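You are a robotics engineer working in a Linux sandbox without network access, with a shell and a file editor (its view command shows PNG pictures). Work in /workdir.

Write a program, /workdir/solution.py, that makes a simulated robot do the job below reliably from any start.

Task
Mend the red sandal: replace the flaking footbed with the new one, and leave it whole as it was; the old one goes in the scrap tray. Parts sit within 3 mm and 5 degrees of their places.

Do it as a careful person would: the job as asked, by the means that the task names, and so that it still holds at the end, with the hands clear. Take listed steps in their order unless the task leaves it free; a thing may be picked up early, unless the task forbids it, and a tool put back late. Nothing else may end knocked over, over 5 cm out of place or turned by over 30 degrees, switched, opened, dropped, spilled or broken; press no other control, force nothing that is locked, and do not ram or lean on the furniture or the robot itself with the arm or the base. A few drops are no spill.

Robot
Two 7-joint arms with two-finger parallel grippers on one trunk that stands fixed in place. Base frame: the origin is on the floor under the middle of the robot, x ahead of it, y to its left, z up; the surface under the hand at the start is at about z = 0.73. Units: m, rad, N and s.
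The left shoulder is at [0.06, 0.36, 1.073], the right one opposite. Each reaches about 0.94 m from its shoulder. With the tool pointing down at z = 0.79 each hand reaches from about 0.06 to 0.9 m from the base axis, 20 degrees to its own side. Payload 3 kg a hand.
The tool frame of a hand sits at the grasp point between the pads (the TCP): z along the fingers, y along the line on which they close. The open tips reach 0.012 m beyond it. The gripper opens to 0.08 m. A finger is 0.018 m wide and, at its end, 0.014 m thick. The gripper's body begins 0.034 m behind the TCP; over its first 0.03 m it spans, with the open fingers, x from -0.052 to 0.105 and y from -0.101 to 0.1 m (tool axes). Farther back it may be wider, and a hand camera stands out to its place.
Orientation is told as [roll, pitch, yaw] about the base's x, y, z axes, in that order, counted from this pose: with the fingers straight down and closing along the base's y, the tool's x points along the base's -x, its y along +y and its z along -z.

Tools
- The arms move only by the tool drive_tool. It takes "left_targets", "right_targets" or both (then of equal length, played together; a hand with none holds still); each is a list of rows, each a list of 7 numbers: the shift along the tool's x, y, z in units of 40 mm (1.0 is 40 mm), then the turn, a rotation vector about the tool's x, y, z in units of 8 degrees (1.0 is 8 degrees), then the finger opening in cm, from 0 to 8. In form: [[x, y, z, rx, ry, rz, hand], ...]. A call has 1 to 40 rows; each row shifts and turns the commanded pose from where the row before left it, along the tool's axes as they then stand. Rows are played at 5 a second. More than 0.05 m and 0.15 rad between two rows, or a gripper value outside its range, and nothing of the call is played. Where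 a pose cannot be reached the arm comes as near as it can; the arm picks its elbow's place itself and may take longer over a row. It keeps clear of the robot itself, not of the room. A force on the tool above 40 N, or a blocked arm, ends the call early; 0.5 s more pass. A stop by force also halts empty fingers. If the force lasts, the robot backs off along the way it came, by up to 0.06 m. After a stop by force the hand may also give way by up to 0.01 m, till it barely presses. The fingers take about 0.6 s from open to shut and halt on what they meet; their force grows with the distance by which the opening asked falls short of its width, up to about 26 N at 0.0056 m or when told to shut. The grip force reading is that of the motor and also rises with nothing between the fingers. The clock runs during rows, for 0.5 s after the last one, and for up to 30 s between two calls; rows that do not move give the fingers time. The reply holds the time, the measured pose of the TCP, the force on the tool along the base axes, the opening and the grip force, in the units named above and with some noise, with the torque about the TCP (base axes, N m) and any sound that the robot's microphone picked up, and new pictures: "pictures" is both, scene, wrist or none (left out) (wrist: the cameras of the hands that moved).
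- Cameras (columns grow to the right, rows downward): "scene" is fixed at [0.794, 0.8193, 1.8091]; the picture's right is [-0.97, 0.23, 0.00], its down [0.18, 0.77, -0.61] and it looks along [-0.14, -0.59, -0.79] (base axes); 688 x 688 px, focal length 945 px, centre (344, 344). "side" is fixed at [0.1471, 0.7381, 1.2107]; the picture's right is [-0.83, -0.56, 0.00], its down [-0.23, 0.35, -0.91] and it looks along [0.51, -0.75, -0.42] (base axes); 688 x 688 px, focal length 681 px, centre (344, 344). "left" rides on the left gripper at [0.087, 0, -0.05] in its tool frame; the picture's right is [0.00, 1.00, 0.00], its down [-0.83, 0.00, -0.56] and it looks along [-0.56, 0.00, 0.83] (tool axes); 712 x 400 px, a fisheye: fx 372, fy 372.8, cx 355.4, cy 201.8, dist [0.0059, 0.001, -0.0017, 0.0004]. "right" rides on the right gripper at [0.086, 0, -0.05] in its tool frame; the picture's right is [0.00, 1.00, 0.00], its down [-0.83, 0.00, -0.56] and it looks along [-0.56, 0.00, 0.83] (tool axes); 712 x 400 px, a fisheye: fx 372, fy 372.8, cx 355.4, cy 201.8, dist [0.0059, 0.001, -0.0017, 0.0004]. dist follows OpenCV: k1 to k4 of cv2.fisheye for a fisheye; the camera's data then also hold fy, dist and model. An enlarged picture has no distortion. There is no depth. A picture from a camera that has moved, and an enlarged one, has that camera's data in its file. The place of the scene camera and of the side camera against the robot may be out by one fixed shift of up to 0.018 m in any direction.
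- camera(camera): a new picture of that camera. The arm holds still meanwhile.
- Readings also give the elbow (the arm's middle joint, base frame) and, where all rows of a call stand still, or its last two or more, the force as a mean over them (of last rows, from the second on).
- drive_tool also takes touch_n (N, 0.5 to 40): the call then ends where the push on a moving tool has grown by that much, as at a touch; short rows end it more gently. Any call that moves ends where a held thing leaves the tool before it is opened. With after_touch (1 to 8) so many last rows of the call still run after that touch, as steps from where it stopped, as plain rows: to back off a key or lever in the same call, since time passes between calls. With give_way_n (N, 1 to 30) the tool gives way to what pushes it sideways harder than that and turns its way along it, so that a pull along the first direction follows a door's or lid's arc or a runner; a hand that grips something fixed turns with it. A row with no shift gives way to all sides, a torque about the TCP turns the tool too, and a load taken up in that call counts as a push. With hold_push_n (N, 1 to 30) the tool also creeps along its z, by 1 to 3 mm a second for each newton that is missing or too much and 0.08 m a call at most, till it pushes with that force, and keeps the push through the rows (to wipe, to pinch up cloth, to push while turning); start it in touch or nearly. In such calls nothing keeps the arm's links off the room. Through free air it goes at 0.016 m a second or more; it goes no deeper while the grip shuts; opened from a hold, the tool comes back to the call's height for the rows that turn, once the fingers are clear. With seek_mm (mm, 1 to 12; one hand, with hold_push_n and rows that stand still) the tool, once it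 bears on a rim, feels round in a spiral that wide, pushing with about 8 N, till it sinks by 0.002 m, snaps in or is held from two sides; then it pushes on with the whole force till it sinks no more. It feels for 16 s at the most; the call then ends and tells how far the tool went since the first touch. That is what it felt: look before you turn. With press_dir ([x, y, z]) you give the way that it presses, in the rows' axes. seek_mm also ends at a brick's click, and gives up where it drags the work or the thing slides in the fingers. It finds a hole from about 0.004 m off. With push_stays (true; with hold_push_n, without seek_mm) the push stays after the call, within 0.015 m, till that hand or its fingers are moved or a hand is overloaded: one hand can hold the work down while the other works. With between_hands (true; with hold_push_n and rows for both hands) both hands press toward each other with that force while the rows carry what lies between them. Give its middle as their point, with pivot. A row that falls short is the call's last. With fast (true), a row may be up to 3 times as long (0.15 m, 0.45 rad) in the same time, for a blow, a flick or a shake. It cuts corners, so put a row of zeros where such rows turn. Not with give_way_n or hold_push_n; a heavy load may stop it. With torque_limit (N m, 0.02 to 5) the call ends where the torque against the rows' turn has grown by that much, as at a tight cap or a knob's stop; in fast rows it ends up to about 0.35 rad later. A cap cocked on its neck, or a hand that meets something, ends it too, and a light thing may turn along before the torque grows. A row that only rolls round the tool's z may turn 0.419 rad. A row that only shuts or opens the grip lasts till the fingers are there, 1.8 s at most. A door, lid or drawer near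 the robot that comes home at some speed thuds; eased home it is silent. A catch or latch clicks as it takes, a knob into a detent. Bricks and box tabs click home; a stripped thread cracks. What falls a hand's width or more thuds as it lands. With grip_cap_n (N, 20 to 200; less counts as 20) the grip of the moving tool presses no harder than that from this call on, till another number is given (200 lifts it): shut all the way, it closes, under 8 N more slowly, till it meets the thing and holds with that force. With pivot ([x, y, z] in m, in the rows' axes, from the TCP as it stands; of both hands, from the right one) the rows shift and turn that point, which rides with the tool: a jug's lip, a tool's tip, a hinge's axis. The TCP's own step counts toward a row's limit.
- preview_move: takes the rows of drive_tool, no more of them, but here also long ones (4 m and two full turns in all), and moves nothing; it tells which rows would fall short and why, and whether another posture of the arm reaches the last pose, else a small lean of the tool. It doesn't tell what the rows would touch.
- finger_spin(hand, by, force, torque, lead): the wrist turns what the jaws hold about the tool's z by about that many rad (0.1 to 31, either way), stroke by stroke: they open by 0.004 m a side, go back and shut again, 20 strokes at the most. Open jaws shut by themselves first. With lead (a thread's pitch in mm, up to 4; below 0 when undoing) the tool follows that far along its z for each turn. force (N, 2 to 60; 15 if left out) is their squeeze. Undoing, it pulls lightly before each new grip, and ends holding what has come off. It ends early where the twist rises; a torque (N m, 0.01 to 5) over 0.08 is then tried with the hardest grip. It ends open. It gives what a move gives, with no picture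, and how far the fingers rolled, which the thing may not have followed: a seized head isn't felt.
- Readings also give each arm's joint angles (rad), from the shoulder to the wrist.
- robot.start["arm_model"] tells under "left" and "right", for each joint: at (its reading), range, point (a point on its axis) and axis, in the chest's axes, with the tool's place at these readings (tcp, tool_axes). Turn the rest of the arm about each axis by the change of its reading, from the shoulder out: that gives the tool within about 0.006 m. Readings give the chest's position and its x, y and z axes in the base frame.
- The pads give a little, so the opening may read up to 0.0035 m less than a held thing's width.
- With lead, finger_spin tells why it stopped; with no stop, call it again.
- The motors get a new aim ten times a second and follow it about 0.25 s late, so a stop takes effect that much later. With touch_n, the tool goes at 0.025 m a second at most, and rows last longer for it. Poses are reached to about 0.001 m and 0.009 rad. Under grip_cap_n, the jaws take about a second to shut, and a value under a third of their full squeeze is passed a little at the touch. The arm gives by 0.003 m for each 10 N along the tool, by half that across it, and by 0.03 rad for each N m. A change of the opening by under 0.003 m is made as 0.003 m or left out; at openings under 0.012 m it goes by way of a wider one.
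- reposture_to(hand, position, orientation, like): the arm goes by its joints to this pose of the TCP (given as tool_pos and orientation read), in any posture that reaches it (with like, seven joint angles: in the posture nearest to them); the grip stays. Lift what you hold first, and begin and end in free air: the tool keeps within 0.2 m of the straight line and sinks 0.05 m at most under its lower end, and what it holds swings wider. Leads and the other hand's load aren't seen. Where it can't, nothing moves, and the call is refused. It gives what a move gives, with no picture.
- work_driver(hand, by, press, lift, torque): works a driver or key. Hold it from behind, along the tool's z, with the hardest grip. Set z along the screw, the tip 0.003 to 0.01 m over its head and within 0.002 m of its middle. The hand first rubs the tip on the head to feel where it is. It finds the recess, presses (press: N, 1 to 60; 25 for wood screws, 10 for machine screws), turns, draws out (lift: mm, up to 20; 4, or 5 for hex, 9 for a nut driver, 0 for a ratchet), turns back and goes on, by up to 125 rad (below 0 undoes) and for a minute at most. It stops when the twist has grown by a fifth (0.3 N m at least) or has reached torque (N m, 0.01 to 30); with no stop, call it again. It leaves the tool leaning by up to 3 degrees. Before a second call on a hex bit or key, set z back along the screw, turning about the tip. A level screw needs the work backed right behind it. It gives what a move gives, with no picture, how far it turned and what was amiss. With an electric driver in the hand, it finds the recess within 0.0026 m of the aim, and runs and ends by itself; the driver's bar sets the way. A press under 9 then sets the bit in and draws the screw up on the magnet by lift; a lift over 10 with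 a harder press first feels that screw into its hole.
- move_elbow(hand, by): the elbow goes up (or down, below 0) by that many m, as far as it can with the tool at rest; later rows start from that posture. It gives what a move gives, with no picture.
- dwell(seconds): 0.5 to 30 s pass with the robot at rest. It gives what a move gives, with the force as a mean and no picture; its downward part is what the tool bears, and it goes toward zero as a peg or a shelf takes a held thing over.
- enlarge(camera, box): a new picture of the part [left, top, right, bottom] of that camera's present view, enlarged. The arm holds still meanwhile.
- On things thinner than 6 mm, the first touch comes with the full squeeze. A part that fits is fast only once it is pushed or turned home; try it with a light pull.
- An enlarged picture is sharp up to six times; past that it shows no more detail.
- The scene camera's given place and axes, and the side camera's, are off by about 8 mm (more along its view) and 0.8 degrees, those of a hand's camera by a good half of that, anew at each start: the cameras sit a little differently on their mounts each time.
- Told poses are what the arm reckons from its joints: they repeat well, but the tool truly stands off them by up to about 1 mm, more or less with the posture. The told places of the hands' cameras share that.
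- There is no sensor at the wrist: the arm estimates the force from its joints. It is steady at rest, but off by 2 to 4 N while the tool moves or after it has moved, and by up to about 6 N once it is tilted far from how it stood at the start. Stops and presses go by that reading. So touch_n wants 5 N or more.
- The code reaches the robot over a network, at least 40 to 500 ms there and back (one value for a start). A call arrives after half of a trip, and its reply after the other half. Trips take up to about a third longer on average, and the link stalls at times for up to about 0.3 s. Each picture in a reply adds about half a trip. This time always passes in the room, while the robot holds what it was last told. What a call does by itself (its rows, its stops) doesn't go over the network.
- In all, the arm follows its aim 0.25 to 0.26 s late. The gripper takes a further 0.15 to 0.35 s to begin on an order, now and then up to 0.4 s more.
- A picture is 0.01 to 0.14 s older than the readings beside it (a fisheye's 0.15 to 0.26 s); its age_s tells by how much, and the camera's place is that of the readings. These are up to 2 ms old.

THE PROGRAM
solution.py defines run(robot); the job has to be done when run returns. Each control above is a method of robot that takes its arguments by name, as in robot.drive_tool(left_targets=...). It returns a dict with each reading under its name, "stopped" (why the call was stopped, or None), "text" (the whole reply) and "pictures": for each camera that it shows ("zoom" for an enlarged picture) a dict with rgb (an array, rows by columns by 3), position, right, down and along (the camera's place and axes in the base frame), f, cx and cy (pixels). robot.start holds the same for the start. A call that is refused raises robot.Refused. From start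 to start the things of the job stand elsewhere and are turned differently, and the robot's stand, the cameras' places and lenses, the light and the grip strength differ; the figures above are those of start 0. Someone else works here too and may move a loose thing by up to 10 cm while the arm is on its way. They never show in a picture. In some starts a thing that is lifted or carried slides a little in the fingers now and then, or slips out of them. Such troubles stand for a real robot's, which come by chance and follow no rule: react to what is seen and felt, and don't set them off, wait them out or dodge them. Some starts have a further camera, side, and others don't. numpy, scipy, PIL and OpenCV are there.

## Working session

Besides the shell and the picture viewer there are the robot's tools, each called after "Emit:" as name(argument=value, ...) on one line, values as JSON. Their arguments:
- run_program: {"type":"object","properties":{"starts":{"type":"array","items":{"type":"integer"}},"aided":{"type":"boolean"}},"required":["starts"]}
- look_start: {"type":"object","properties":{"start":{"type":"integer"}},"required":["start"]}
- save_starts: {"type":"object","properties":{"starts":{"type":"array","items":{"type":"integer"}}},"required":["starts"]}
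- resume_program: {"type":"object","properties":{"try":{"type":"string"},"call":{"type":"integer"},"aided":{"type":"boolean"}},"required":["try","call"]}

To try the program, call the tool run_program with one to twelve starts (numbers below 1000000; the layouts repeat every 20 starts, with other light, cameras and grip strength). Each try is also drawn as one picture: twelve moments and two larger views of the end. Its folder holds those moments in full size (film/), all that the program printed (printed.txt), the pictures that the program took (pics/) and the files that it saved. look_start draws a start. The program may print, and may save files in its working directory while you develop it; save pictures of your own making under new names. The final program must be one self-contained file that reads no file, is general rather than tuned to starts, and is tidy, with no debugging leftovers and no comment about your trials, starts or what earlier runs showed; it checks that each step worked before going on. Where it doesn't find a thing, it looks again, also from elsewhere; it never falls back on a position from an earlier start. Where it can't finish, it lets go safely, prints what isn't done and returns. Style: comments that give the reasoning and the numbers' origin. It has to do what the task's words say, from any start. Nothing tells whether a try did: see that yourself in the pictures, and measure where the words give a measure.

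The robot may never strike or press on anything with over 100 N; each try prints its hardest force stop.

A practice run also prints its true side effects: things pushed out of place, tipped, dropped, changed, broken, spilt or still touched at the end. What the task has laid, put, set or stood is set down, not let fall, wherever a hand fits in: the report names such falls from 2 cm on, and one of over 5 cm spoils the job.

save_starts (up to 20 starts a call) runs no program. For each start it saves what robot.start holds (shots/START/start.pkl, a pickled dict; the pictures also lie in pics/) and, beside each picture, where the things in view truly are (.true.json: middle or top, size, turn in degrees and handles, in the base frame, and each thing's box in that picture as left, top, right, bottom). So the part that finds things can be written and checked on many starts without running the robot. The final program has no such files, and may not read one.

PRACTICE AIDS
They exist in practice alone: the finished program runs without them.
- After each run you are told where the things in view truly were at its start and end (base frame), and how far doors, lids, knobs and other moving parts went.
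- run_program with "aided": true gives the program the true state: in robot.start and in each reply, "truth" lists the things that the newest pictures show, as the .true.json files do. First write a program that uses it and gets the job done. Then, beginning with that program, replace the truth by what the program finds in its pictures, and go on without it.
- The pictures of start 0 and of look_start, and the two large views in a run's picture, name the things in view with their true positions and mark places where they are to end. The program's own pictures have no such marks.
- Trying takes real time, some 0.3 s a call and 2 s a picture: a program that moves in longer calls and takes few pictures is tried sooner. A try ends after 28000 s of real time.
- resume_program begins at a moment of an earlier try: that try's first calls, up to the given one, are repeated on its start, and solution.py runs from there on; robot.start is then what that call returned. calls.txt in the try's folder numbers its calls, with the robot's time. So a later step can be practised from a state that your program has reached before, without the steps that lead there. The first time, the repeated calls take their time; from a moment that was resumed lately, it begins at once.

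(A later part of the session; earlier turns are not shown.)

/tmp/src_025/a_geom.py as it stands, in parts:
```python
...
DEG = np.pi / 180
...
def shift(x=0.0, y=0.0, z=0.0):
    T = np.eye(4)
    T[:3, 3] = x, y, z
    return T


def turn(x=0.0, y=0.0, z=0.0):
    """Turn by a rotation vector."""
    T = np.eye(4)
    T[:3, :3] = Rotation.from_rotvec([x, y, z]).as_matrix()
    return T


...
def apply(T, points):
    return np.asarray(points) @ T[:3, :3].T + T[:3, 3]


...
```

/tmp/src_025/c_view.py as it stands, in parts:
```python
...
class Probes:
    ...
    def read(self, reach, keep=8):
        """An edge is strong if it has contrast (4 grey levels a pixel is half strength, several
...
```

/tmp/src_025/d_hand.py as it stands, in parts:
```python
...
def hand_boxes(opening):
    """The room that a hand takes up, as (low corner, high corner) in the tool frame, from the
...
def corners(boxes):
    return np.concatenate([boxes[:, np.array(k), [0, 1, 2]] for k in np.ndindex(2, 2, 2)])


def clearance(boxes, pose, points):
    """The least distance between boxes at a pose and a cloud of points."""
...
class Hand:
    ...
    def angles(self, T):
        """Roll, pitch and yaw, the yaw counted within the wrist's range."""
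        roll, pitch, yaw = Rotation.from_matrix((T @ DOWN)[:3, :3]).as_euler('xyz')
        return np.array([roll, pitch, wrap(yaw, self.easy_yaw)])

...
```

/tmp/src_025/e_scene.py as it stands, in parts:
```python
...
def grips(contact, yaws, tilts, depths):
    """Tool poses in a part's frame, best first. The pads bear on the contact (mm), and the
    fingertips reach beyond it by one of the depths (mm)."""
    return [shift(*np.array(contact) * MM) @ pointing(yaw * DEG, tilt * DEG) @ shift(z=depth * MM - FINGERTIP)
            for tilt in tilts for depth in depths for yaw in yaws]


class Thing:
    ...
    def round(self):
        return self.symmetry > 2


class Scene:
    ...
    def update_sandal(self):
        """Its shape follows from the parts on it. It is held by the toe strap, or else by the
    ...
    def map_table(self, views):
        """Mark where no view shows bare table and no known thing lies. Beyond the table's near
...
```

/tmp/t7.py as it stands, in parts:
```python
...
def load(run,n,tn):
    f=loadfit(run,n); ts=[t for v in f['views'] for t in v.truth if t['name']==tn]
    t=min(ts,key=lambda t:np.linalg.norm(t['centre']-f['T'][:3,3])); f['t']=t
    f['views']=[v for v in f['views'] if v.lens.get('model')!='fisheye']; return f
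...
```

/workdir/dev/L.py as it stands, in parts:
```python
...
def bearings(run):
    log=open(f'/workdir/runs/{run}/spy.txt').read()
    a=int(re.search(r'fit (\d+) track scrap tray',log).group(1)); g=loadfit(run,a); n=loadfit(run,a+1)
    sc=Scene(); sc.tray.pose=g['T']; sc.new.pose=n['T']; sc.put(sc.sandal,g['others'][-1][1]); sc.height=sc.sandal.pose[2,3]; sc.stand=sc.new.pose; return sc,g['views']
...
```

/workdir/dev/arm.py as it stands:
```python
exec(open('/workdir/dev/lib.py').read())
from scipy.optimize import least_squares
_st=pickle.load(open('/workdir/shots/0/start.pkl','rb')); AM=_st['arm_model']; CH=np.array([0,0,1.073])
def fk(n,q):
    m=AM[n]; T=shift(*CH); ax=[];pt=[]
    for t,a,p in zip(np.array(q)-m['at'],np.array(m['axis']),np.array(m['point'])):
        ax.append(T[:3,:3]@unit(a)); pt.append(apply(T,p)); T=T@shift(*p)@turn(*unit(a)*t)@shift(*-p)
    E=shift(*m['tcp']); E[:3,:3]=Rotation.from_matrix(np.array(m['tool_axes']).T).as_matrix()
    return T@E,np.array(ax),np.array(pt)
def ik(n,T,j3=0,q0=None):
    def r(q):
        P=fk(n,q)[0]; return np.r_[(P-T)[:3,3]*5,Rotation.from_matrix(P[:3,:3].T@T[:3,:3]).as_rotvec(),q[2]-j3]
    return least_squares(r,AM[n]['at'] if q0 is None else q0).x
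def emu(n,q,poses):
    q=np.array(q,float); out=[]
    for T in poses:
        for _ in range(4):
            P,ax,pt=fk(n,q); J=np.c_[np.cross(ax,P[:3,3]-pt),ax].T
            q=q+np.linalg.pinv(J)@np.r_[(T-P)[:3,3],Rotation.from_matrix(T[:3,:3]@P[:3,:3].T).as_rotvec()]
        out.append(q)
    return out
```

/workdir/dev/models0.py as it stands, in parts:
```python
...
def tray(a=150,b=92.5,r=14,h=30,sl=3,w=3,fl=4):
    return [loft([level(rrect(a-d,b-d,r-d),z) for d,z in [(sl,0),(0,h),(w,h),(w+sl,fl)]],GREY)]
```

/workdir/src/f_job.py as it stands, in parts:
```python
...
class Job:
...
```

View /tmp/m1.png

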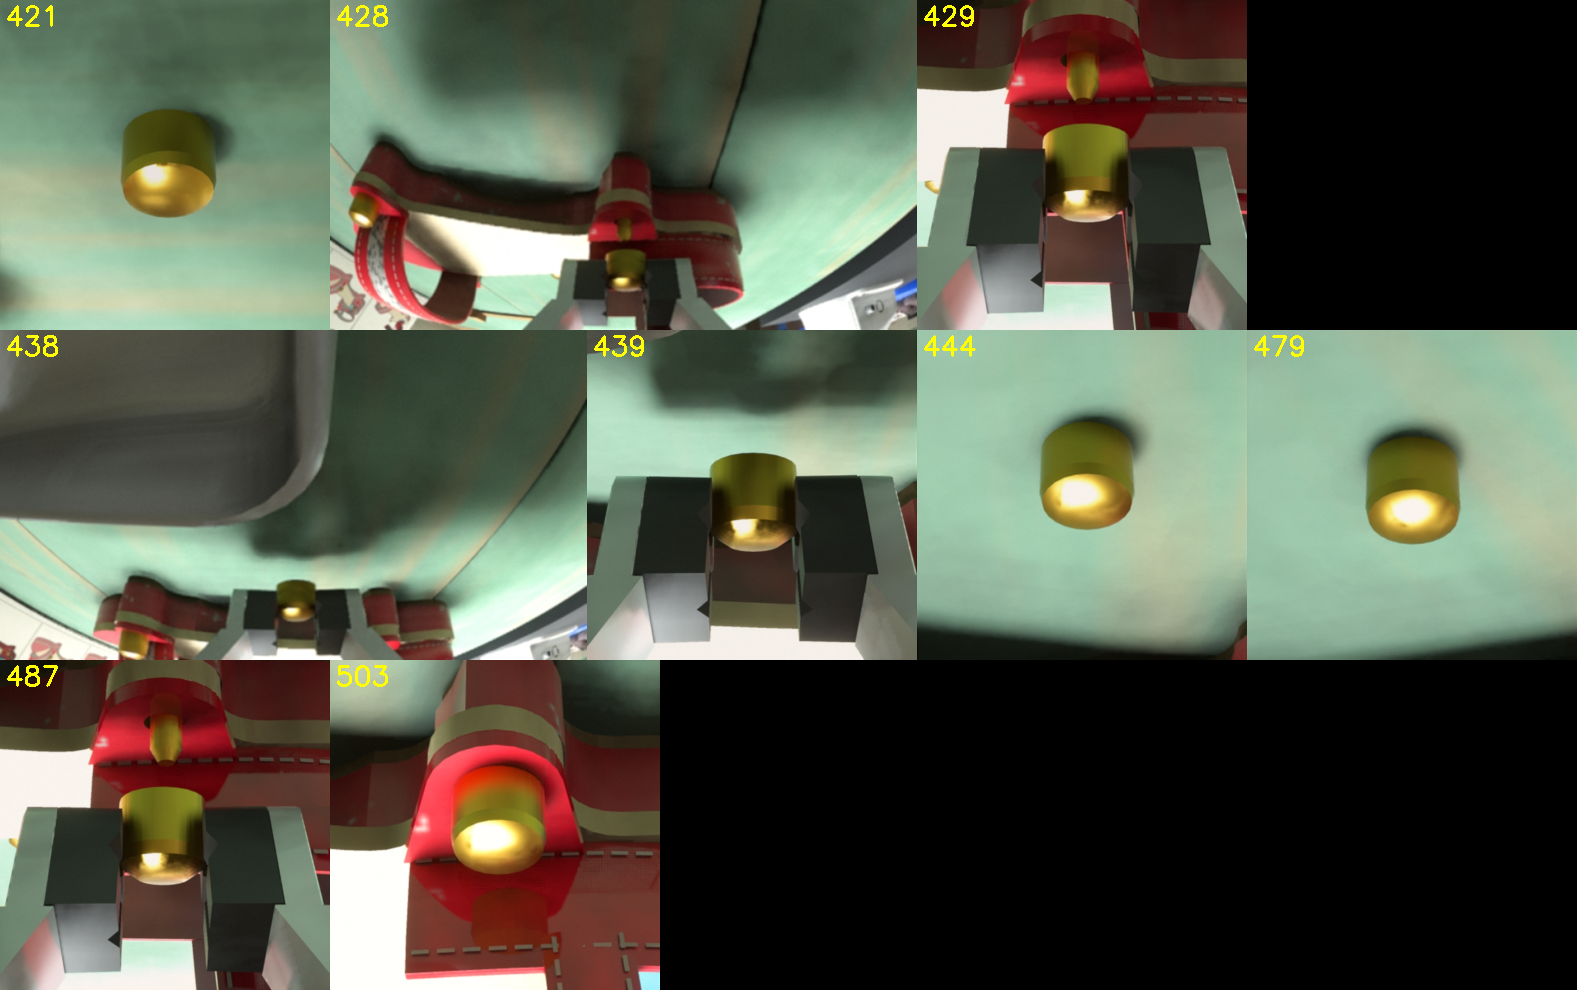

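View /tmp/m2.png

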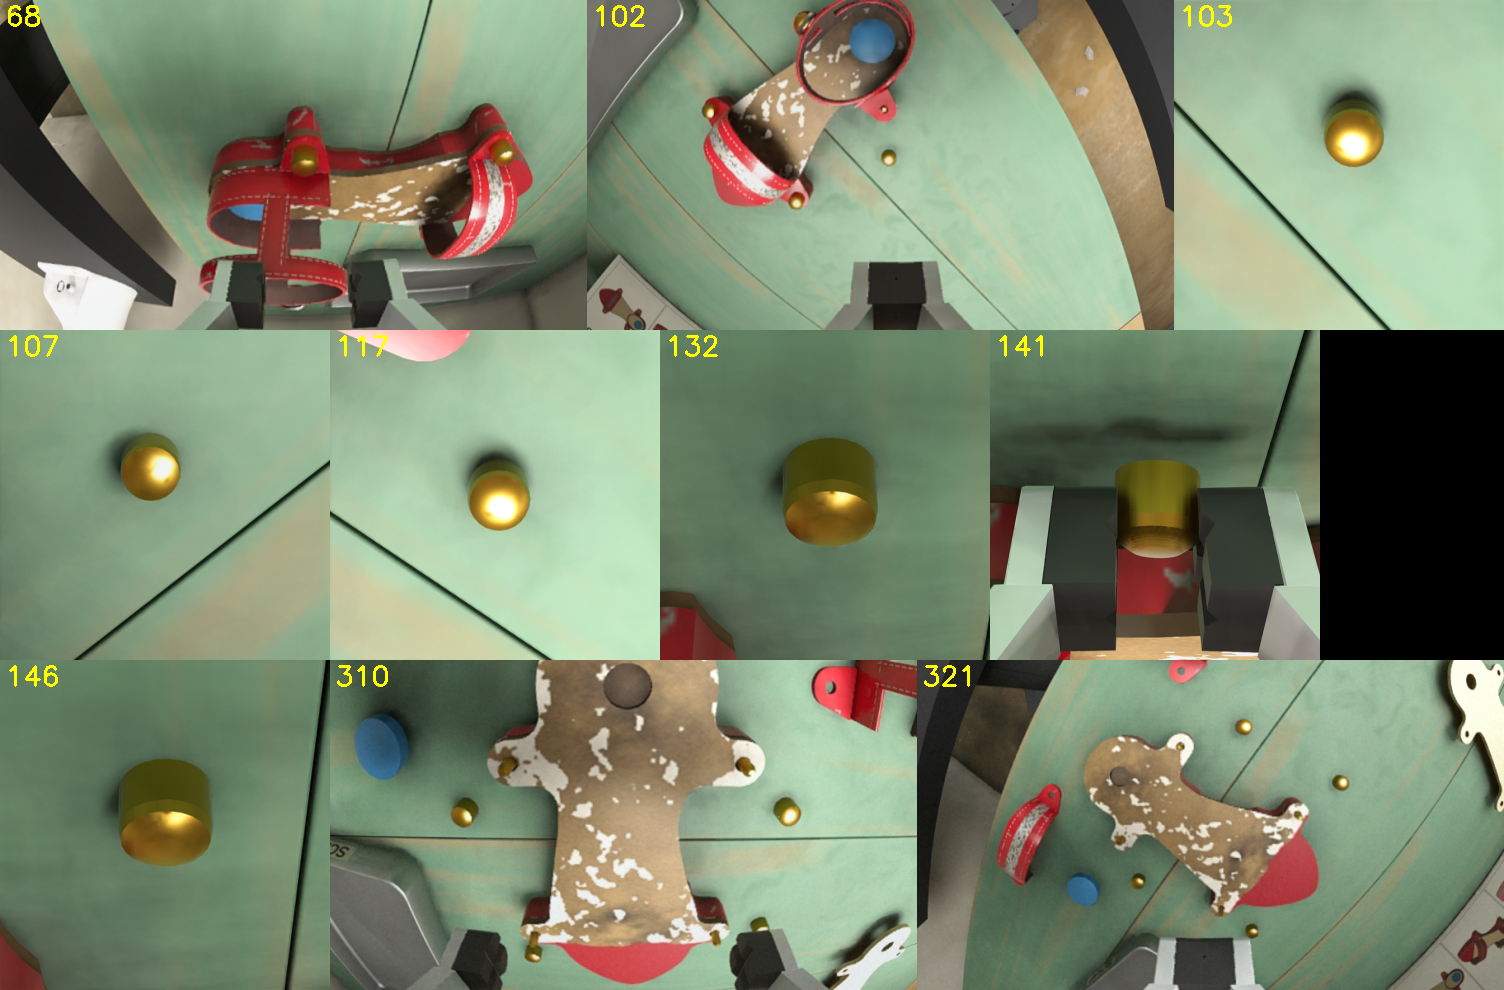

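```bash
cd /workdir; grep -v 'fit.*detect\|reposture\|gaps\|ELBOW\|explained\|preview' runs/025_start0/spy.txt | grep -B9 "missed its post" | cut -c1-190; echo; grep -h -B1 "press.*F" runs/020*/spy.txt | grep -h "creep" | grep stopped | head; sed -n '428,436p' runs/027_start119/calls.txt | tr '\n' ';'
```

```text
[485 866s]   creep left  at [0.52  0.139 0.746] [ -0. -18. -92.] off [0.1 0.3 0.6] F 1.1
[486 868s]   shut left gap 13.0 gf 26.2
[490 873s]   fit 269 see_hold brass cap sup 0.57 moved [-1.5  0.3 -0. ] [-0.   0.4 -0. ] err [ 0.7 -2.  -0.5] yaw -91/-2 tilt 0/0
[490 873s]   fit 270 see_hold brass cap sup 0.57 moved [-1.1  0.3 -0.2] [ 0.  2. -0.] err [ 0.7 -1.8 -0.5] yaw -91/-2 tilt 2/0
[490 873s]   fit 271 track red sandal sole sup 0.57 moved [ 0.7  0.3 -0.1] [ 0.1 -0.1  0.1] err [0.2 0.6 0.4] yaw -2/-2 tilt 0/0
[490 873s]   clearance 6.2
[491 876s]   settle off [0.1 0.2 0.1] 0.06 deg
[492 876s]     ["stopped in row 5 (left hand): the force on the tool changed by as much as was asked; the commanded pose now lies on the row's line, as far along as the tool got"]
[492 878s]   creep left stopped at [0.557 0.093 0.779] [ -0. -18. -92.] off [0.3 0.3 3.8] F 0.5
[492 878s]   !! put_on the left front cap missed its post

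428 671.3 s enlarge;429 680.3 s preview_move;430 683.5 s drive_tool;431 684.7 s reposture_to;432 685.9 s reposture_to;433 686.0 s camera;434 686.1 s enlarge;435 687.4 s drive_tool;436 691.7 s drive_tool;
```

```bash
cd /workdir; grep -v 'fit.*detect\|reposture\|gaps\|settle\|clearance\|ELBOW\|explained\|preview\|fit.*see_hold' runs/025_start9/spy.txt | awk '/FAULT|fault/{c++} c>=1' | cut -c1-160 | uniq -f2 -c | head -60
```

```text
      1 [422 752s] FAULT ('put_on', 'right rear', 'drop', 0.8, 1) [ 0.445 -0.056  0.827]
      1 [424 755s]   shut right gap 0.0 gf 21.7
      1 [425 755s]    now [([0.554, -0.06, 0.763], 0.0, 0), ([0.521, 0.106, 0.736], -2.0, 0), ([0.466, -0.077, 0.737], 41.0, 90), ([0.445, 0.106, 0.736], -1.0, 0)]
      1 [425 755s]   !! put_on induced slip
      1 [425 755s] recover ['the right rear cap'] real 884
      1 [426 756s]   shut right gap 0.0 gf 21.6
      1 [427 758s] find ['the right rear cap'] real 886
      1 [440 774s]   DETECT the right rear cap sup 0.49 [ 0.469 -0.081  0.737] err [-0.4  1.  -0.5] yaw 129/41 tilt 90/90
      1 [452 798s]   DETECT the right rear cap sup 0.50 [ 0.463 -0.073  0.737] err [ 0.4 -0.6  0.5] yaw -51/41 tilt 90/90
      1 [452 798s]   FOUND the right rear cap [ 0.463 -0.073  0.737] err [ 0.4 -0.6  0.4] yaw -51/41 tilt 90/90
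      1 [452 798s] make_way ['the right rear cap'] real 953
      1 [452 798s] regrip ['the right rear cap'] real 953
      1 [452 798s] slide ['the sandal'] real 953
      1 [455 813s]   fit 236 track red sandal sole sup 0.57 moved [-0.2 -0.4 -0.2] [-0.1  0.1  0.2] err [-1.4  0.5  0.7] yaw -2/-2 tilt 0/0
      1 [457 820s]   creep right  at [ 0.555 -0.002  0.795] [-0. -0. 89.] off [ 0.5 -0.3 -0.5] F 1.3
      1 [458 822s]   shut right gap 37.4 gf 27.2
      1 [459 822s]    ## moved red sandal sole [0.501, -0.001, 0.747] [0.629, -0.011, 0.747]
      1 [462 834s]   fit 237 track red sandal sole sup 0.54 moved [-0.3  0.2 -0.5] [-0.2 -0.3 -0.2] err [-0.9  1.2  0.8] yaw -1/-1 tilt 0/0
      1 [462 834s] make_way ['the right rear cap'] real 1003
      1 [462 834s] regrip ['the right rear cap'] real 1003
      1 [462 834s] make_way ['the right rear cap'] real 1003
      1 [462 834s] regrip ['the right rear cap'] real 1003
      1 [462 834s] make_way ['the right rear cap'] real 1003
      1 [462 834s] regrip ['the right rear cap'] real 1003
      1 [462 834s] make_way ['the right rear cap'] real 1003
      1 [462 834s] regrip ['the right rear cap'] real 1003
      1 [462 834s] make_way ['the right rear cap'] real 1003
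      1 [462 834s] regrip ['the right rear cap'] real 1003
      1 [462 834s]   !! recover the right rear cap cannot be stood up
      1 [462 834s] recover ['the right rear cap'] real 1004
      1 [462 834s] find ['the right rear cap'] real 1004
      1 [475 851s]   DETECT the right rear cap sup 0.56 [ 0.469 -0.081  0.738] err [-0.6  0.9  0.8] yaw 129/41 tilt 90/90
      1 [488 876s]   DETECT the right rear cap sup 0.49 [ 0.463 -0.073  0.738] err [ 0.5 -0.6  0.7] yaw -51/41 tilt 90/90
      1 [488 876s]   FOUND the right rear cap [ 0.463 -0.073  0.737] err [ 0.5 -0.6  0.4] yaw -51/41 tilt 90/90
      1 [488 876s] make_way ['the right rear cap'] real 1073
      1 [488 876s] regrip ['the right rear cap'] real 1073
      1 [488 876s] make_way ['the right rear cap'] real 1073
      1 [488 876s] regrip ['the right rear cap'] real 1073
      1 [488 876s] make_way ['the right rear cap'] real 1073
      1 [488 876s] regrip ['the right rear cap'] real 1073
      1 [488 876s] make_way ['the right rear cap'] real 1073
      1 [488 876s] regrip ['the right rear cap'] real 1073
      1 [488 876s] make_way ['the right rear cap'] real 1073
      1 [488 876s] regrip ['the right rear cap'] real 1073
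      1 [488 876s] make_way ['the right rear cap'] real 1074
      1 [488 876s] regrip ['the right rear cap'] real 1074
      1 [488 876s]   !! recover the right rear cap cannot be stood up
      1 [488 876s] recover ['the right rear cap'] real 1074
      1 [488 876s] find ['the right rear cap'] real 1074
      1 [501 904s]   DETECT the right rear cap sup 0.46 [ 0.466 -0.077  0.732] err [-0.2  0.3  1.3] yaw -41/41 tilt 0/90
      1 [514 931s]   DETECT the right rear cap sup 0.45 [ 0.463 -0.073  0.738] err [ 0.5 -0.7  1. ] yaw -54/41 tilt 90/90
      1 [514 931s]   FOUND the right rear cap [ 0.463 -0.073  0.737] err [ 0.5 -0.7  0.4] yaw -54/41 tilt 90/90
      1 [514 931s] make_way ['the right rear cap'] real 1135
      1 [514 931s] regrip ['the right rear cap'] real 1135
      1 [514 931s] make_way ['the right rear cap'] real 1135
      1 [514 931s] regrip ['the right rear cap'] real 1135
      1 [514 931s] make_way ['the right rear cap'] real 1135
      1 [514 931s] regrip ['the right rear cap'] real 1135
      1 [514 931s] make_way ['the right rear cap'] real 1135
      1 [514 931s] regrip ['the right rear cap'] real 1135
```

```bash
cd /workdir; cat dev/L.py | head -40; cat dev/T.py; cat dev/mock.py | head -80; ls runs/025_start9/cramped* | wc -l
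```

```text
# shared offline helpers
_n=__name__; __name__='lib'
exec(open('/workdir/dev/show.py').read())
exec(compile(open('/workdir/src/f_job.py').read(),'f_job','exec'))
import re
def bearings(run):
    log=open(f'/workdir/runs/{run}/spy.txt').read()
    a=int(re.search(r'fit (\d+) track scrap tray',log).group(1)); g=loadfit(run,a); n=loadfit(run,a+1)
    sc=Scene(); sc.tray.pose=g['T']; sc.new.pose=n['T']; sc.put(sc.sandal,g['others'][-1][1]); sc.height=sc.sandal.pose[2,3]; sc.stand=sc.new.pose; return sc,g['views']
def drawmap(sc,s=0.3):
    im=np.zeros((int(1100*s),int(1700*s),3),np.uint8)
    def px(p): return (int((850-p[1]*1000)*s),int((1200-p[0]*1000)*s))
    for p in sc.taken: cv2.circle(im,px(p),1,(80,80,80),-1)
    for p in sc.fixtures[np.argsort(sc.fixtures[:,2])]: cv2.circle(im,px(p),2,(255,int((p[2]-0.73)*900),0),-1)
    for p in sc.cloud()[len(sc.fixtures):][::3]: cv2.circle(im,px(p),1,(0,200,255),-1)
    return im
def grid(ims,n=3):
    while len(ims)%n: ims.append(ims[0]*0)
    Image.fromarray(np.vstack([np.hstack(ims[i:i+n]) for i in range(0,len(ims),n)])).save('/tmp/m.png')
__name__=_n
exec(open('/workdir/dev/L.py').read())
class R:
    start=pickle.load(open('/workdir/shots/0/start.pkl','rb'))
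    class Refused(Exception): pass
TN={'old': 'flaking footbed', 'new': 'new footbed', 'pad': 'heel pad', 'toe': 'toe strap', 'ankle': 'ankle strap','cap':'brass cap'}
CEN={'flaking footbed': 2.5, 'new footbed': 2.5, 'heel pad': 7.5, 'toe strap': 20.5, 'ankle strap': 32, 'brass cap': 6}
def setup(run,n,kind):
    """job whose scene is that of the recorded fit"""
    raw=pickle.load(open(f'/workdir/runs/{run}/fit{n}.pkl','rb')); f=loadfit(run,n); job=Job(R); sc=job.scene; al=sc.parts+[sc.tray]
    job.home=np.eye(4); sc.height=0.7307
    for k,T in raw['others']:
        if isinstance(k,tuple): sc.seated=[sc.parts[i] for i in k]; sc.sandal.mesh=sc.assembly(); sc.put(sc.sandal,T)
    free=[c for c in sc.caps if c not in sc.seated]
    for k,T in raw['others']:
        if not isinstance(k,tuple): (free.pop(0) if k==5 else al[k]).pose=T
    thing=free[0] if kind=='cap' else getattr(sc,kind)
    ts=[t for v in f['views'] for t in v.truth if t['name']==TN[kind]]
    oc=[c.centre for c in sc.caps if c is not thing]
    t=max(ts,key=lambda t:np.linalg.norm(np.array(oc)-t['centre'],axis=1).min()) if kind=='cap' else ts[-1]
    return job,thing,f['views'],t
def err(T,t): return 'err %s yaw %.0f/%.0f tilt %.0f/%.0f'%(np.round((apply(T,[0,0,CEN[t['name']]*MM])-t['centre'])*1000,1),heading(T)/DEG,t['yaw'],lean(T)/DEG,t['tilt'])
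# control-flow test with a perfect robot and no real pictures after the survey
exec(open('/workdir/dev/arm.py').read())
exec(compile(open('/workdir/src/f_job.py').read(),'f_job','exec'))
class Mock:
    class Refused(Exception): pass
    def __init__(s,k):
        s.start=pickle.load(open(f'/workdir/shots/{k}/start.pkl','rb')); s.rd=dict(s.start); s.n=0; s.elb=[]; s.dev=[]
        s.q={n:np.array(s.rd[n+'_joint angles']) for n in ('left','right')}; s.T={n:Hand(s,s.rd,n).pose for n in s.q}
        s.pic=pickle.load(open(f'/workdir/runs/010_start{k}/survey.pkl','rb'))[0][1]; s.faults=[]
    def upd(s,n):
        T=s.T[n]; s.rd[n+'_tool_pos']=T[:3,3].tolist(); s.rd[n+'_orientation']=Rotation.from_matrix((T@DOWN)[:3,:3]).as_euler('xyz').tolist(); s.rd[n+'_joint angles']=s.q[n].tolist()
    def drive_tool(s,**kw):
        s.n+=1; n='left' if 'left_targets' in kw else 'right'; rows=kw[n+'_targets']; assert len(rows)<=40; s.rd['stopped']=None; s.rd['text']=''
        h=getattr(job,n); ps=[]
        for r in rows:
            assert np.linalg.norm(r[:3])*.04<=.05 and np.linalg.norm(r[3:6])*8*DEG<=.15 and 0<=r[6]<=8,r
            s.T[n]=s.T[n]@step(np.r_[np.array(r[:3])*.04,np.array(r[3:6])*8*DEG]); ps.append(s.T[n])
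        qs=emu(n,s.q[n],ps[::-2][::-1]); s.q[n]=qs[-1]
        if n=='right': s.elb.append((min(fk(n,q)[2][3][1] for q in qs),np.round(s.T[n][:3,3],2).tolist()))
        if rows[-1][6]>0: s.rd[n+'_finger_gap']=rows[-1][6]/100
        elif s.rd[n+'_finger_gap']>0 and not h.load:
            fr=sys._getframe(2); s.rd[n+'_finger_gap']=fr.f_locals['part'].width if fr.f_code.co_name=='take_hold' else 0
        s.rd['text']='heard: pop snap'; s.rd[n+'_ft_force']=[0,0,s.rd[n+'_ft_force'][2]+4]
        if s.n in s.faults: s.rd['stopped']='fault'; print('   fault at',s.n,sys._getframe(3).f_code.co_name,sys._getframe(4).f_code.co_name); s.rd[n+'_finger_gap']*=s.n%2
        s.upd(n); return dict(s.rd)
    def preview_move(s,**kw): return dict(text='every row is in reach')
    def reposture_to(s,hand,position,orientation,like):
        q0=s.q[hand]; s.q[hand]=q=ik(hand,s.T[hand],like[2],like); s.upd(hand); P,_,pt=fk(hand,(q+q0)/2)
        s.dev.append((round(distance(P,s.T[hand])*1000,1),round(abs(q-q0).max(),2),round(abs(q-like).max(),2),sys._getframe(2).f_code.co_name,sys._getframe(4).f_code.co_name))
        if hand=='right': s.elb.append((min(pt[3][1],fk(hand,q)[2][3][1]),'repost'))
        return dict(s.rd)
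    def camera(s,camera):
        R=(s.T[camera]@MOUNT)[:3,:3]; return dict(pictures={camera:dict(s.pic,right=R[:,0],down=R[:,1],along=R[:,2])})
    def enlarge(s,camera,box): return dict(pictures=dict(zoom=s.camera(camera)['pictures'][camera]))
_fit,_cal,_det,_sv=fit,calibrate,Job.detect,Job.survey
def fit(mesh,pose,views,*a,**k): return _fit(mesh,pose,views,*a,**k) if getattr(views[0],'real',0) else (pose,0.6)
def calibrate(views,mesh=None,pose=None): return _cal(views) if mesh is None else pose
def _d(self,thing,views,rests,heights,reach=np.inf):
    loose=self.home is not None and thing in self.scene.parts
    if getattr(views[0],'real',0): return _det(self,thing,views,rests,heights,reach)
    if loose and not self.scene.sits_right(thing) and thing.pose[2,3]>0.76:
        return shift(thing.pose[0,3]+0.02,0.16,self.scene.height)@thing.rests[int(thing in self.scene.caps)],0.6
    return thing.pose,0.6
Job.detect=_d
VERB=len(sys.argv)>2
def explained(*a): return 0
_pd=Job.put_down
def _p(self,hand,target):
    VERB and print('     put',hand.name,hand.load.name,np.round(target[:3,3],3),round(heading(target)/DEG),round(lean(target)/DEG)); return _pd(self,hand,target)
Job.put_down=_p
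def _s(self):
    _sv(self); vs=[View(c,getattr(self,n).camera,T[:3,3],g) for n,c,T,g in pickle.load(open(f'/workdir/runs/010_start{K}/survey.pkl','rb'))]
    for v in vs: v.real=1
    return vs
Job.survey=_s
if __name__=='__main__':
    for K in map(int,sys.argv[1].split(',')):
        t=time.time(); r=Mock(K); r.faults=list(map(int,sys.argv[2].split(','))) if sys.argv[2:] else []; job=Job(r); job.mend()
        print(K,r.n,'drives %.0fs'%(time.time()-t),'tray y %.2f'%job.scene.tray.pose[1,3],[(round(e,3),p) for e,p in sorted(r.elb,key=lambda e:e[0])[:3]],len(r.dev),'reposts',sum(d[3]=='follow' for d in r.dev),sorted(r.dev)[-3:])
59
```

```bash
cd /workdir; grep -c preview runs/025_start9/spy.txt; cat > dev/cr.py <<'E'
exec(open('/workdir/dev/T.py').read())
def cramped(run,n):
    sc,views=bearings(run); sc.map_table(views)
    c=pickle.load(open(f'/workdir/runs/{run}/cramped{n}.pkl','rb')); job=Job(R); job.scene=sc; job.home=sc.sandal.pose
    sc.seated=[sc.parts[i] for i in c['seated']]; sc.update_sandal(); sc.height=c['height']
    for t,T in zip(sc.parts+[sc.tray,sc.sandal],c['poses']): t.pose=T
    return job,[p for p in sc.parts+[sc.sandal] if p.name==c['part']][0]
E
cat > /tmp/a.py <<'E'
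exec(open('/workdir/dev/cr.py').read())
job,part=cramped('025_start9',5); sc=job.scene
print(part.name,np.round(part.pose,3),sc.height,sc.tray.pose[:3,3])
pose=part.pose; fall=np.arctan2(-pose[2,0],pose[2,2]); print(fall/DEG)
cloud=sc.cloud(part)
for tilt in (25,-45,0,20,-20,-40):
  for grip in grips((0,0,0),(0,180),(tilt,),(0.5,)):
    T=pose@shift(*part.mesh.centre)@turn(y=-fall)@grip; b=hand_boxes(part.opening)
    print(tilt,np.round(job.right.angles(T)/DEG),'low %.1f'%((apply(T,corners(b))[:,2].min()-sc.height)*1000),'clear %.1f'%(clearance(b,T,cloud)*1000))
E
python3 /tmp/a.py
```

```text
1
the right rear cap [[-0.     0.779  0.627  0.463]
 [ 0.     0.627 -0.779 -0.073]
 [-1.    -0.    -0.     0.737]
 [ 0.     0.     0.     1.   ]] 0.7306090479187605 [ 0.61249808 -0.33409394  0.73060905]
90.01339265807552
25 [ -0. -25. -51.] low 2.5 clear 0.0
25 [  0. -25. 129.] low 2.5 clear 0.0
-45 [ -0.  45. -51.] low 0.1 clear 0.0
-45 [  0.  45. 129.] low 0.1 clear 0.0
0 [ -0.  -0. -51.] low 6.3 clear 0.0
0 [  0.   0. 129.] low 6.3 clear 0.0
20 [ -0. -20. -51.] low 3.3 clear 0.0
20 [  0. -20. 129.] low 3.3 clear 0.0
-20 [ -0.  20. -51.] low 3.3 clear 0.0
-20 [  0.  20. 129.] low 3.3 clear 0.0
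-40 [ -0.  40. -51.] low 0.6 clear 0.0
-40 [  0.  40. 129.] low 0.6 clear 0.0
```

```bash
cd /workdir; grep -v 'fit.*detect\|reposture\|settle\|clearance\|ELBOW\|explained\|fit.*see_hold\|DETECT\| find .\|make_way' runs/025_start8/spy.txt | awk '/FAULT|fault/{c++} c>=1' | cut -c1-210 | uniq -f2 -c | grep -v "creep\|shut\|press\|pop\|track brass\|track red" | head -64
```

```text
      1 [103 186s] FAULT ('set_aside', 'left front', 'drop', 0.0, 1) [0.557 0.067 0.783]
      1 [106 188s]    now [([0.554, -0.048, 0.763], -1.0, 0), ([0.557, 0.068, 0.764], -1.0, 0), ([0.439, -0.037, 0.763], -1.0, 0), ([0.475, 0.105, 0.736], -1.0, 0)]
      1 [106 188s]   !! set_aside induced slip
      1 [106 188s]      gaps [0.0, 0.0] [array([0.557, 0.071, 0.798]), array([ 0.57 , -0.34 ,  1.011])]
      1 [106 188s] recover ['the left front cap'] real 308
      1 [133 229s]   FOUND the left front cap [0.557 0.068 0.76 ] err [-0.1 -0.3  2.1] yaw -92/-1 tilt 0/0
      1 [133 229s] set_aside ['the left front cap'] real 362
      1 [164 284s] set_aside ['the right rear cap'] real 434
      1 [190 327s] FAULT ('set_aside', 'right rear', 'drop', 0.2, 1) [ 0.447 -0.044  0.775]
      1 [193 330s]    now [([0.555, -0.048, 0.763], -1.0, 0), ([0.55, 0.12, 0.736], -1.0, 0), ([0.462, -0.059, 0.737], 62.0, 130), ([0.475, 0.105, 0.736], -1.0, 0)]
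      1 [193 330s]   !! set_aside induced slip
      1 [193 330s]      gaps [0.0, 0.0] [array([0.571, 0.34 , 1.01 ]), array([ 0.448, -0.048,  0.791])]
      1 [193 330s] recover ['the right rear cap'] real 503
      1 [224 375s]   FOUND the right rear cap [ 0.458 -0.058  0.737] err [ 1.5 -0.1  2.4] yaw -18/62 tilt 64/130
      1 [224 375s] regrip ['the right rear cap'] real 583
      1 [224 375s] slide ['the sandal'] real 583
      1 [231 400s]    ## moved red sandal sole [0.501, 0.011, 0.747] [0.589, 0.019, 0.747]
      5 [234 412s] regrip ['the right rear cap'] real 630
      1 [234 412s]   !! recover the right rear cap cannot be stood up
      1 [234 412s]      gaps [0.0, 53.3] [array([0.571, 0.34 , 1.01 ]), array([0.645, 0.02 , 0.866])]
      1 [234 412s] recover ['the right rear cap'] real 631
      1 [259 454s]   FOUND the right rear cap [ 0.458 -0.057  0.737] err [1.5 0.3 2.4] yaw -14/62 tilt 64/130
      1 [259 454s] regrip ['the right rear cap'] real 715
      1 [260 454s]   regrip by right [ -1.  40. 165.] -> [  0.  40. 166.] [ 0.365 -0.059  0.749]
      1 [299 527s]   FOUND the right rear cap [ 0.37  -0.06   0.743] err [ 0.8 -0.3 -0.2] yaw 2/62 tilt 180/130
      1 [299 527s] regrip ['the right rear cap'] real 797
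      1 [300 527s]   regrip by right [  0. -25. 182.] -> [ -0.  45. 182.] [ 0.364 -0.06   0.752]
      1 [355 617s]   FOUND the right rear cap [ 0.376 -0.058  0.743] err [-0.5 -0.4  0.8] yaw 8/61 tilt 180/180
      1 [355 617s] regrip ['the right rear cap'] real 889
      1 [356 617s]   regrip by right [  0. -25.   8.] -> [ 0. 45. 98.] [ 0.369 -0.054  0.752]
      1 [401 705s]   FOUND the right rear cap [ 0.371 -0.069  0.743] err [-0.5  0.3  0.8] yaw 87/146 tilt 180/180
      1 [401 705s] regrip ['the right rear cap'] real 996
      1 [407 728s]   regrip by left [  0. -25. -93.] -> [  0.  45. -93.] [ 0.37  -0.066  0.752]
      1 [460 807s]   FOUND the right rear cap [ 0.371 -0.052  0.743] err [ 0.2 -0.1  0.8] yaw -7/140 tilt 180/180
      1 [460 807s] regrip ['the right rear cap'] real 1110
      1 [461 807s]   regrip by right [ -0. -25. 173.] -> [  0.  45. 173.] [ 0.364 -0.059  0.752]
      1 [483 848s]     preview: right hand would fall short: row 1, 2, 3, 4 (row 1: joint 6, 7 at its end (1 is at the shoulder); short by 0.014 m and 0.367 rad; another posture of t
      1 [484 848s]     preview: right hand would fall short: row 2, 3 (row 2: joint 6, 7 at its end (1 is at the shoulder); short by 0.06 m and 0.855 rad; another posture of the arm 
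      1 [485 848s]     preview: right hand would fall short: row 1 (row 1: joint 6, 7 at its end (1 is at the shoulder); short by 0.098 m and 0.401 rad; another posture of the arm re
      1 [486 848s]     ['right hand out of reach, approached as far as the arm can: row 4 (row 4: joint 6, 7 at its end (1 is at the shoulder); short by 0.016 m and 0.087 rad)']
      1 [486 851s]      gaps [28.6, 28.6] [array([0.57 , 0.34 , 1.009]), array([ 0.357, -0.101,  0.836])]
      1 [486 851s]   !! regrip the right hand fell short
      2 [486 851s]      gaps [28.6, 28.6] [array([0.57 , 0.34 , 1.009]), array([ 0.357, -0.101,  0.836])]
      1 [486 851s]   !! recover the right hand fell short
      1 [486 851s]      gaps [28.6, 28.6] [array([0.57 , 0.34 , 1.009]), array([ 0.357, -0.101,  0.836])]
      1 [486 851s] recover ['the right rear cap'] real 1140
      1 [487 851s]     ['right hand out of reach, approached as far as the arm can: row 1 (row 1: joint 6, 7 at its end (1 is at the shoulder); short by 0.008 m and 0.0 rad)']
      1 [488 852s]     preview: right hand would fall short: row 1, 2, 3, 4 (row 1: joint 6, 7 at its end (1 is at the shoulder); short by 0.016 m and 0.489 rad; another posture of t
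      1 [489 852s]     preview: right hand would fall short: row 1, 2, 3 (row 1: joint 6, 7 at its end (1 is at the shoulder); short by 0.006 m and 0.105 rad; another posture of the 
      1 [490 852s]     preview: right hand would fall short: row 1 (row 1: joint 6, 7 at its end (1 is at the shoulder); short by 0.098 m and 0.506 rad; another posture of the arm re
      1 [491 852s]     ['right hand out of reach, approached as far as the arm can: row 1 (row 1: joint 6, 7 at its end (1 is at the shoulder); short by 0.016 m and 0.087 rad)']
      1 [491 853s]      gaps [28.6, 28.6] [array([0.57 , 0.341, 1.009]), array([ 0.357, -0.105,  0.841])]
      1 [491 853s]   !! recover the right hand fell short
      1 [491 853s]      gaps [28.6, 28.6] [array([0.57 , 0.341, 1.009]), array([ 0.357, -0.105,  0.841])]
      1 [491 853s] recover ['the right rear cap'] real 1142
      1 [492 853s]     ['right hand out of reach, approached as far as the arm can: row 1 (row 1: joint 6, 7 at its end (1 is at the shoulder); short by 0.008 m and 0.0 rad)']
      1 [493 854s]     preview: right hand would fall short: row 1, 2, 3, 4 (row 1: joint 6, 7 at its end (1 is at the shoulder); short by 0.009 m and 0.227 rad; another posture of t
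      1 [494 854s]     preview: right hand would fall short: row 1, 2 (row 1: joint 6, 7 at its end (1 is at the shoulder); short by 0.041 m and 0.768 rad; another posture of the arm
      1 [495 854s]     preview: right hand would fall short: row 1 (row 1: joint 6, 7 at its end (1 is at the shoulder); short by 0.097 m and 0.384 rad; another posture of the arm re
      1 [496 854s]     ['right hand out of reach, approached as far as the arm can: row 1 (row 1: joint 6, 7 at its end (1 is at the shoulder); short by 0.016 m and 0.087 rad)']
      1 [496 856s]      gaps [28.6, 28.6] [array([0.57 , 0.341, 1.009]), array([ 0.355, -0.108,  0.848])]
      1 [496 856s]   !! recover the right hand fell short
      1 [496 856s]      gaps [28.6, 28.6] [array([0.57 , 0.341, 1.009]), array([ 0.355, -0.108,  0.848])]
      1 [496 856s] recover ['the right rear cap'] real 1143
```

```bash
cd /workdir; grep -v 'fit.*detect\|reposture\|settle\|clearance\|ELBOW\|explained\| find .\|make_way' runs/025_start8/spy.txt | awk '/299 527s.*regrip /{c++} c>=1' | head -32 | cut -c1-190; echo; grep -h -A12 "regrip by" runs/02[345]*/spy.txt | grep "regrip by\|FOUND" | wc -l; for f in runs/02[345]*/spy.txt; do grep "regrip by\|FOUND" $f | grep -B1 -A1 "regrip by" | sed "s|^|${f:5:11} |" | cut -c1-150; done | grep -v 025_start8
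```

```text
[299 527s] regrip ['the right rear cap'] real 797
[300 527s]   regrip by right [  0. -25. 182.] -> [ -0.  45. 182.] [ 0.364 -0.06   0.752]
[303 540s]   fit 368 track brass cap sup 0.30 moved [-0.2 -1.3 -0.6] [ 0.  0. -0.] err [ 0.6 -1.6 -0.8] yaw 2/62 tilt 180/130
[305 546s]   creep right  at [ 0.375 -0.061  0.746] [ -0. -25. 182.] off [ 0.3  0.6 -0.4] F 2.0
[306 548s]   shut right gap 12.6 gf 23.1
[310 553s]   fit 369 see_hold brass cap sup 0.22 moved [-1.  -0.7 -0. ] [ 0.1 -0.2  0.1] err [-0.2 -0.5  0.9] yaw 2/63 tilt 110/158
[310 553s]   fit 370 see_hold brass cap sup 0.35 moved [-3.3 -0.5 -2.7] [ 0.2  5.6 -0.1] err [-3.5 -0.8  1.7] yaw 2/63 tilt 104/158
[311 556s]   creep right  at [ 0.368 -0.059  0.748] [  0.  39. 183.] off [ 1.   0.6 -0.1] F 0.5
[343 595s]   DETECT the right rear cap sup 0.51 [ 0.376 -0.058  0.733] err [-0.1 -0.3  3.3] yaw 2/61 tilt 0/180
[355 617s]   DETECT the right rear cap sup 0.48 [ 0.376 -0.058  0.734] err [-0.5 -0.4  3.6] yaw 8/61 tilt 0/180
[355 617s]   FOUND the right rear cap [ 0.376 -0.058  0.743] err [-0.5 -0.4  0.8] yaw 8/61 tilt 180/180
[355 617s] regrip ['the right rear cap'] real 889
[356 617s]   regrip by right [  0. -25.   8.] -> [ 0. 45. 98.] [ 0.369 -0.054  0.752]
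[360 635s]   fit 457 track brass cap sup 0.65 moved [-0.4  0.4 -0.1] [ 0. -0. -0.] err [-0.9  0.   0.7] yaw 8/61 tilt 180/180
[362 642s]   creep right  at [ 0.37  -0.059  0.746] [  0. -25.   8.] off [-0.2 -0.7 -0.7] F 0.2
[364 644s]   shut right gap 12.8 gf 23.5
[372 659s]   fit 458 see_hold brass cap sup 0.41 moved [0.3 0.6 0.1] [-0.1  0.3 -0. ] err [-0.6  0.5  1.4] yaw 98/174 tilt 110/110
[372 659s]   fit 459 see_hold brass cap sup 0.45 moved [-2.7  0.5  2.4] [-0.1  0.6  0. ] err [-0.6  0.9 -2.3] yaw 98/174 tilt 109/110
[373 662s]   creep right  at [ 0.369 -0.052  0.748] [-1. 45. 98.] off [ 0.5 -0.2  0. ] F 2.6
[389 680s]   DETECT the right rear cap sup 0.52 [ 0.371 -0.068  0.733] err [-0.6  0.5  3.3] yaw 91/146 tilt 0/180
[401 705s]   DETECT the right rear cap sup 0.53 [ 0.371 -0.069  0.734] err [-0.5  0.3  3.9] yaw 87/146 tilt 0/180
[401 705s]   FOUND the right rear cap [ 0.371 -0.069  0.743] err [-0.5  0.3  0.8] yaw 87/146 tilt 180/180
[401 705s] regrip ['the right rear cap'] real 996
[407 728s]   regrip by left [  0. -25. -93.] -> [  0.  45. -93.] [ 0.37  -0.066  0.752]
[414 736s]   fit 546 track brass cap sup 0.71 moved [0.4 0.1 0.1] [-0.  0. -0.] err [-0.1  0.5  0.9] yaw 87/146 tilt 180/180
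[416 742s]   creep left  at [ 0.372 -0.064  0.748] [  0. -25. -93.] off [ 0.2 -0.1  1.3] F 1.3
[418 745s]   shut left gap 12.6 gf 23.1
[422 750s]   fit 547 see_hold brass cap sup 0.44 moved [0.3 0.2 0.1] [ 0.   0.8 -0. ] err [ 0.3 -0.4  0.9] yaw 87/165 tilt 109/110
[422 750s]   fit 548 see_hold brass cap sup 0.47 moved [-1.3  0.3  0.5] [ 0.  10.3 -0.1] err [ 0.3 -1.   0.4] yaw 87/165 tilt 100/110
[423 754s]   creep left  at [ 0.37  -0.069  0.747] [ -0.  44. -94.] off [ 0.3 -0.7  0. ] F -1.6
[447 782s]   DETECT the right rear cap sup 0.45 [ 0.371 -0.052  0.743] err [ 0.2 -0.2  1.1] yaw -0/140 tilt 180/180
[460 807s]   DETECT the right rear cap sup 0.51 [ 0.371 -0.052  0.733] err [ 0.2 -0.1  3.1] yaw -7/140 tilt 0/180

9
025_start3/ [268 519s]   FOUND the heel pad [ 0.42  -0.056  0.738] err [-2.1 -1.4 -0. ] yaw -30/-16 tilt 0/52
025_start3/ [269 519s]   regrip by right [-0. -0. 60.] -> [ 0. -0. 60.] [ 0.415 -0.285  0.742]
025_start3/ [310 602s]   FOUND the heel pad [ 0.425 -0.281  0.73 ] err [-1.2  0.2  0.6] yaw 60/-7 tilt 0/0
025_start3/ --
025_start3/ [457 920s]   FOUND the heel pad [ 0.409 -0.039  0.748] err [-0.4 -0.3 -0. ] yaw -120/-29 tilt 90/90
025_start3/ [458 920s]   regrip by right [ 0.  0. 60.] -> [ 0. -0. 60.] [ 0.419 -0.278  0.76 ]
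025_start3/ [500 1008s]   FOUND the heel pad [ 0.418 -0.279  0.748] err [-0.3 -0.3 -0. ] yaw -120/-29 tilt 90/90
025_start3/ [501 1008s]   regrip by right [  0. -25.  60.] -> [ 0. 45. 60.] [ 0.416 -0.283  0.745]
025_start3/ [550 1106s]   FOUND the heel pad [ 0.417 -0.283  0.73 ] err [-0.2 -0.2  0.6] yaw -123/-41 tilt 0/0
025_start6/ [491 743s]   FOUND the right rear cap [ 0.446 -0.106  0.731] err [-0.5 -0.1  0.6] yaw 85/-1 tilt 0/0
025_start6/ [492 743s]   regrip by right [ 0. -0. 85.] -> [ 0. -0. 85.] [ 0.37  -0.15   0.743]
025_start6/ [533 809s]   FOUND the right rear cap [ 0.37  -0.15   0.731] err [-0.2  0.4  0.6] yaw 85/-1 tilt 0/0
```

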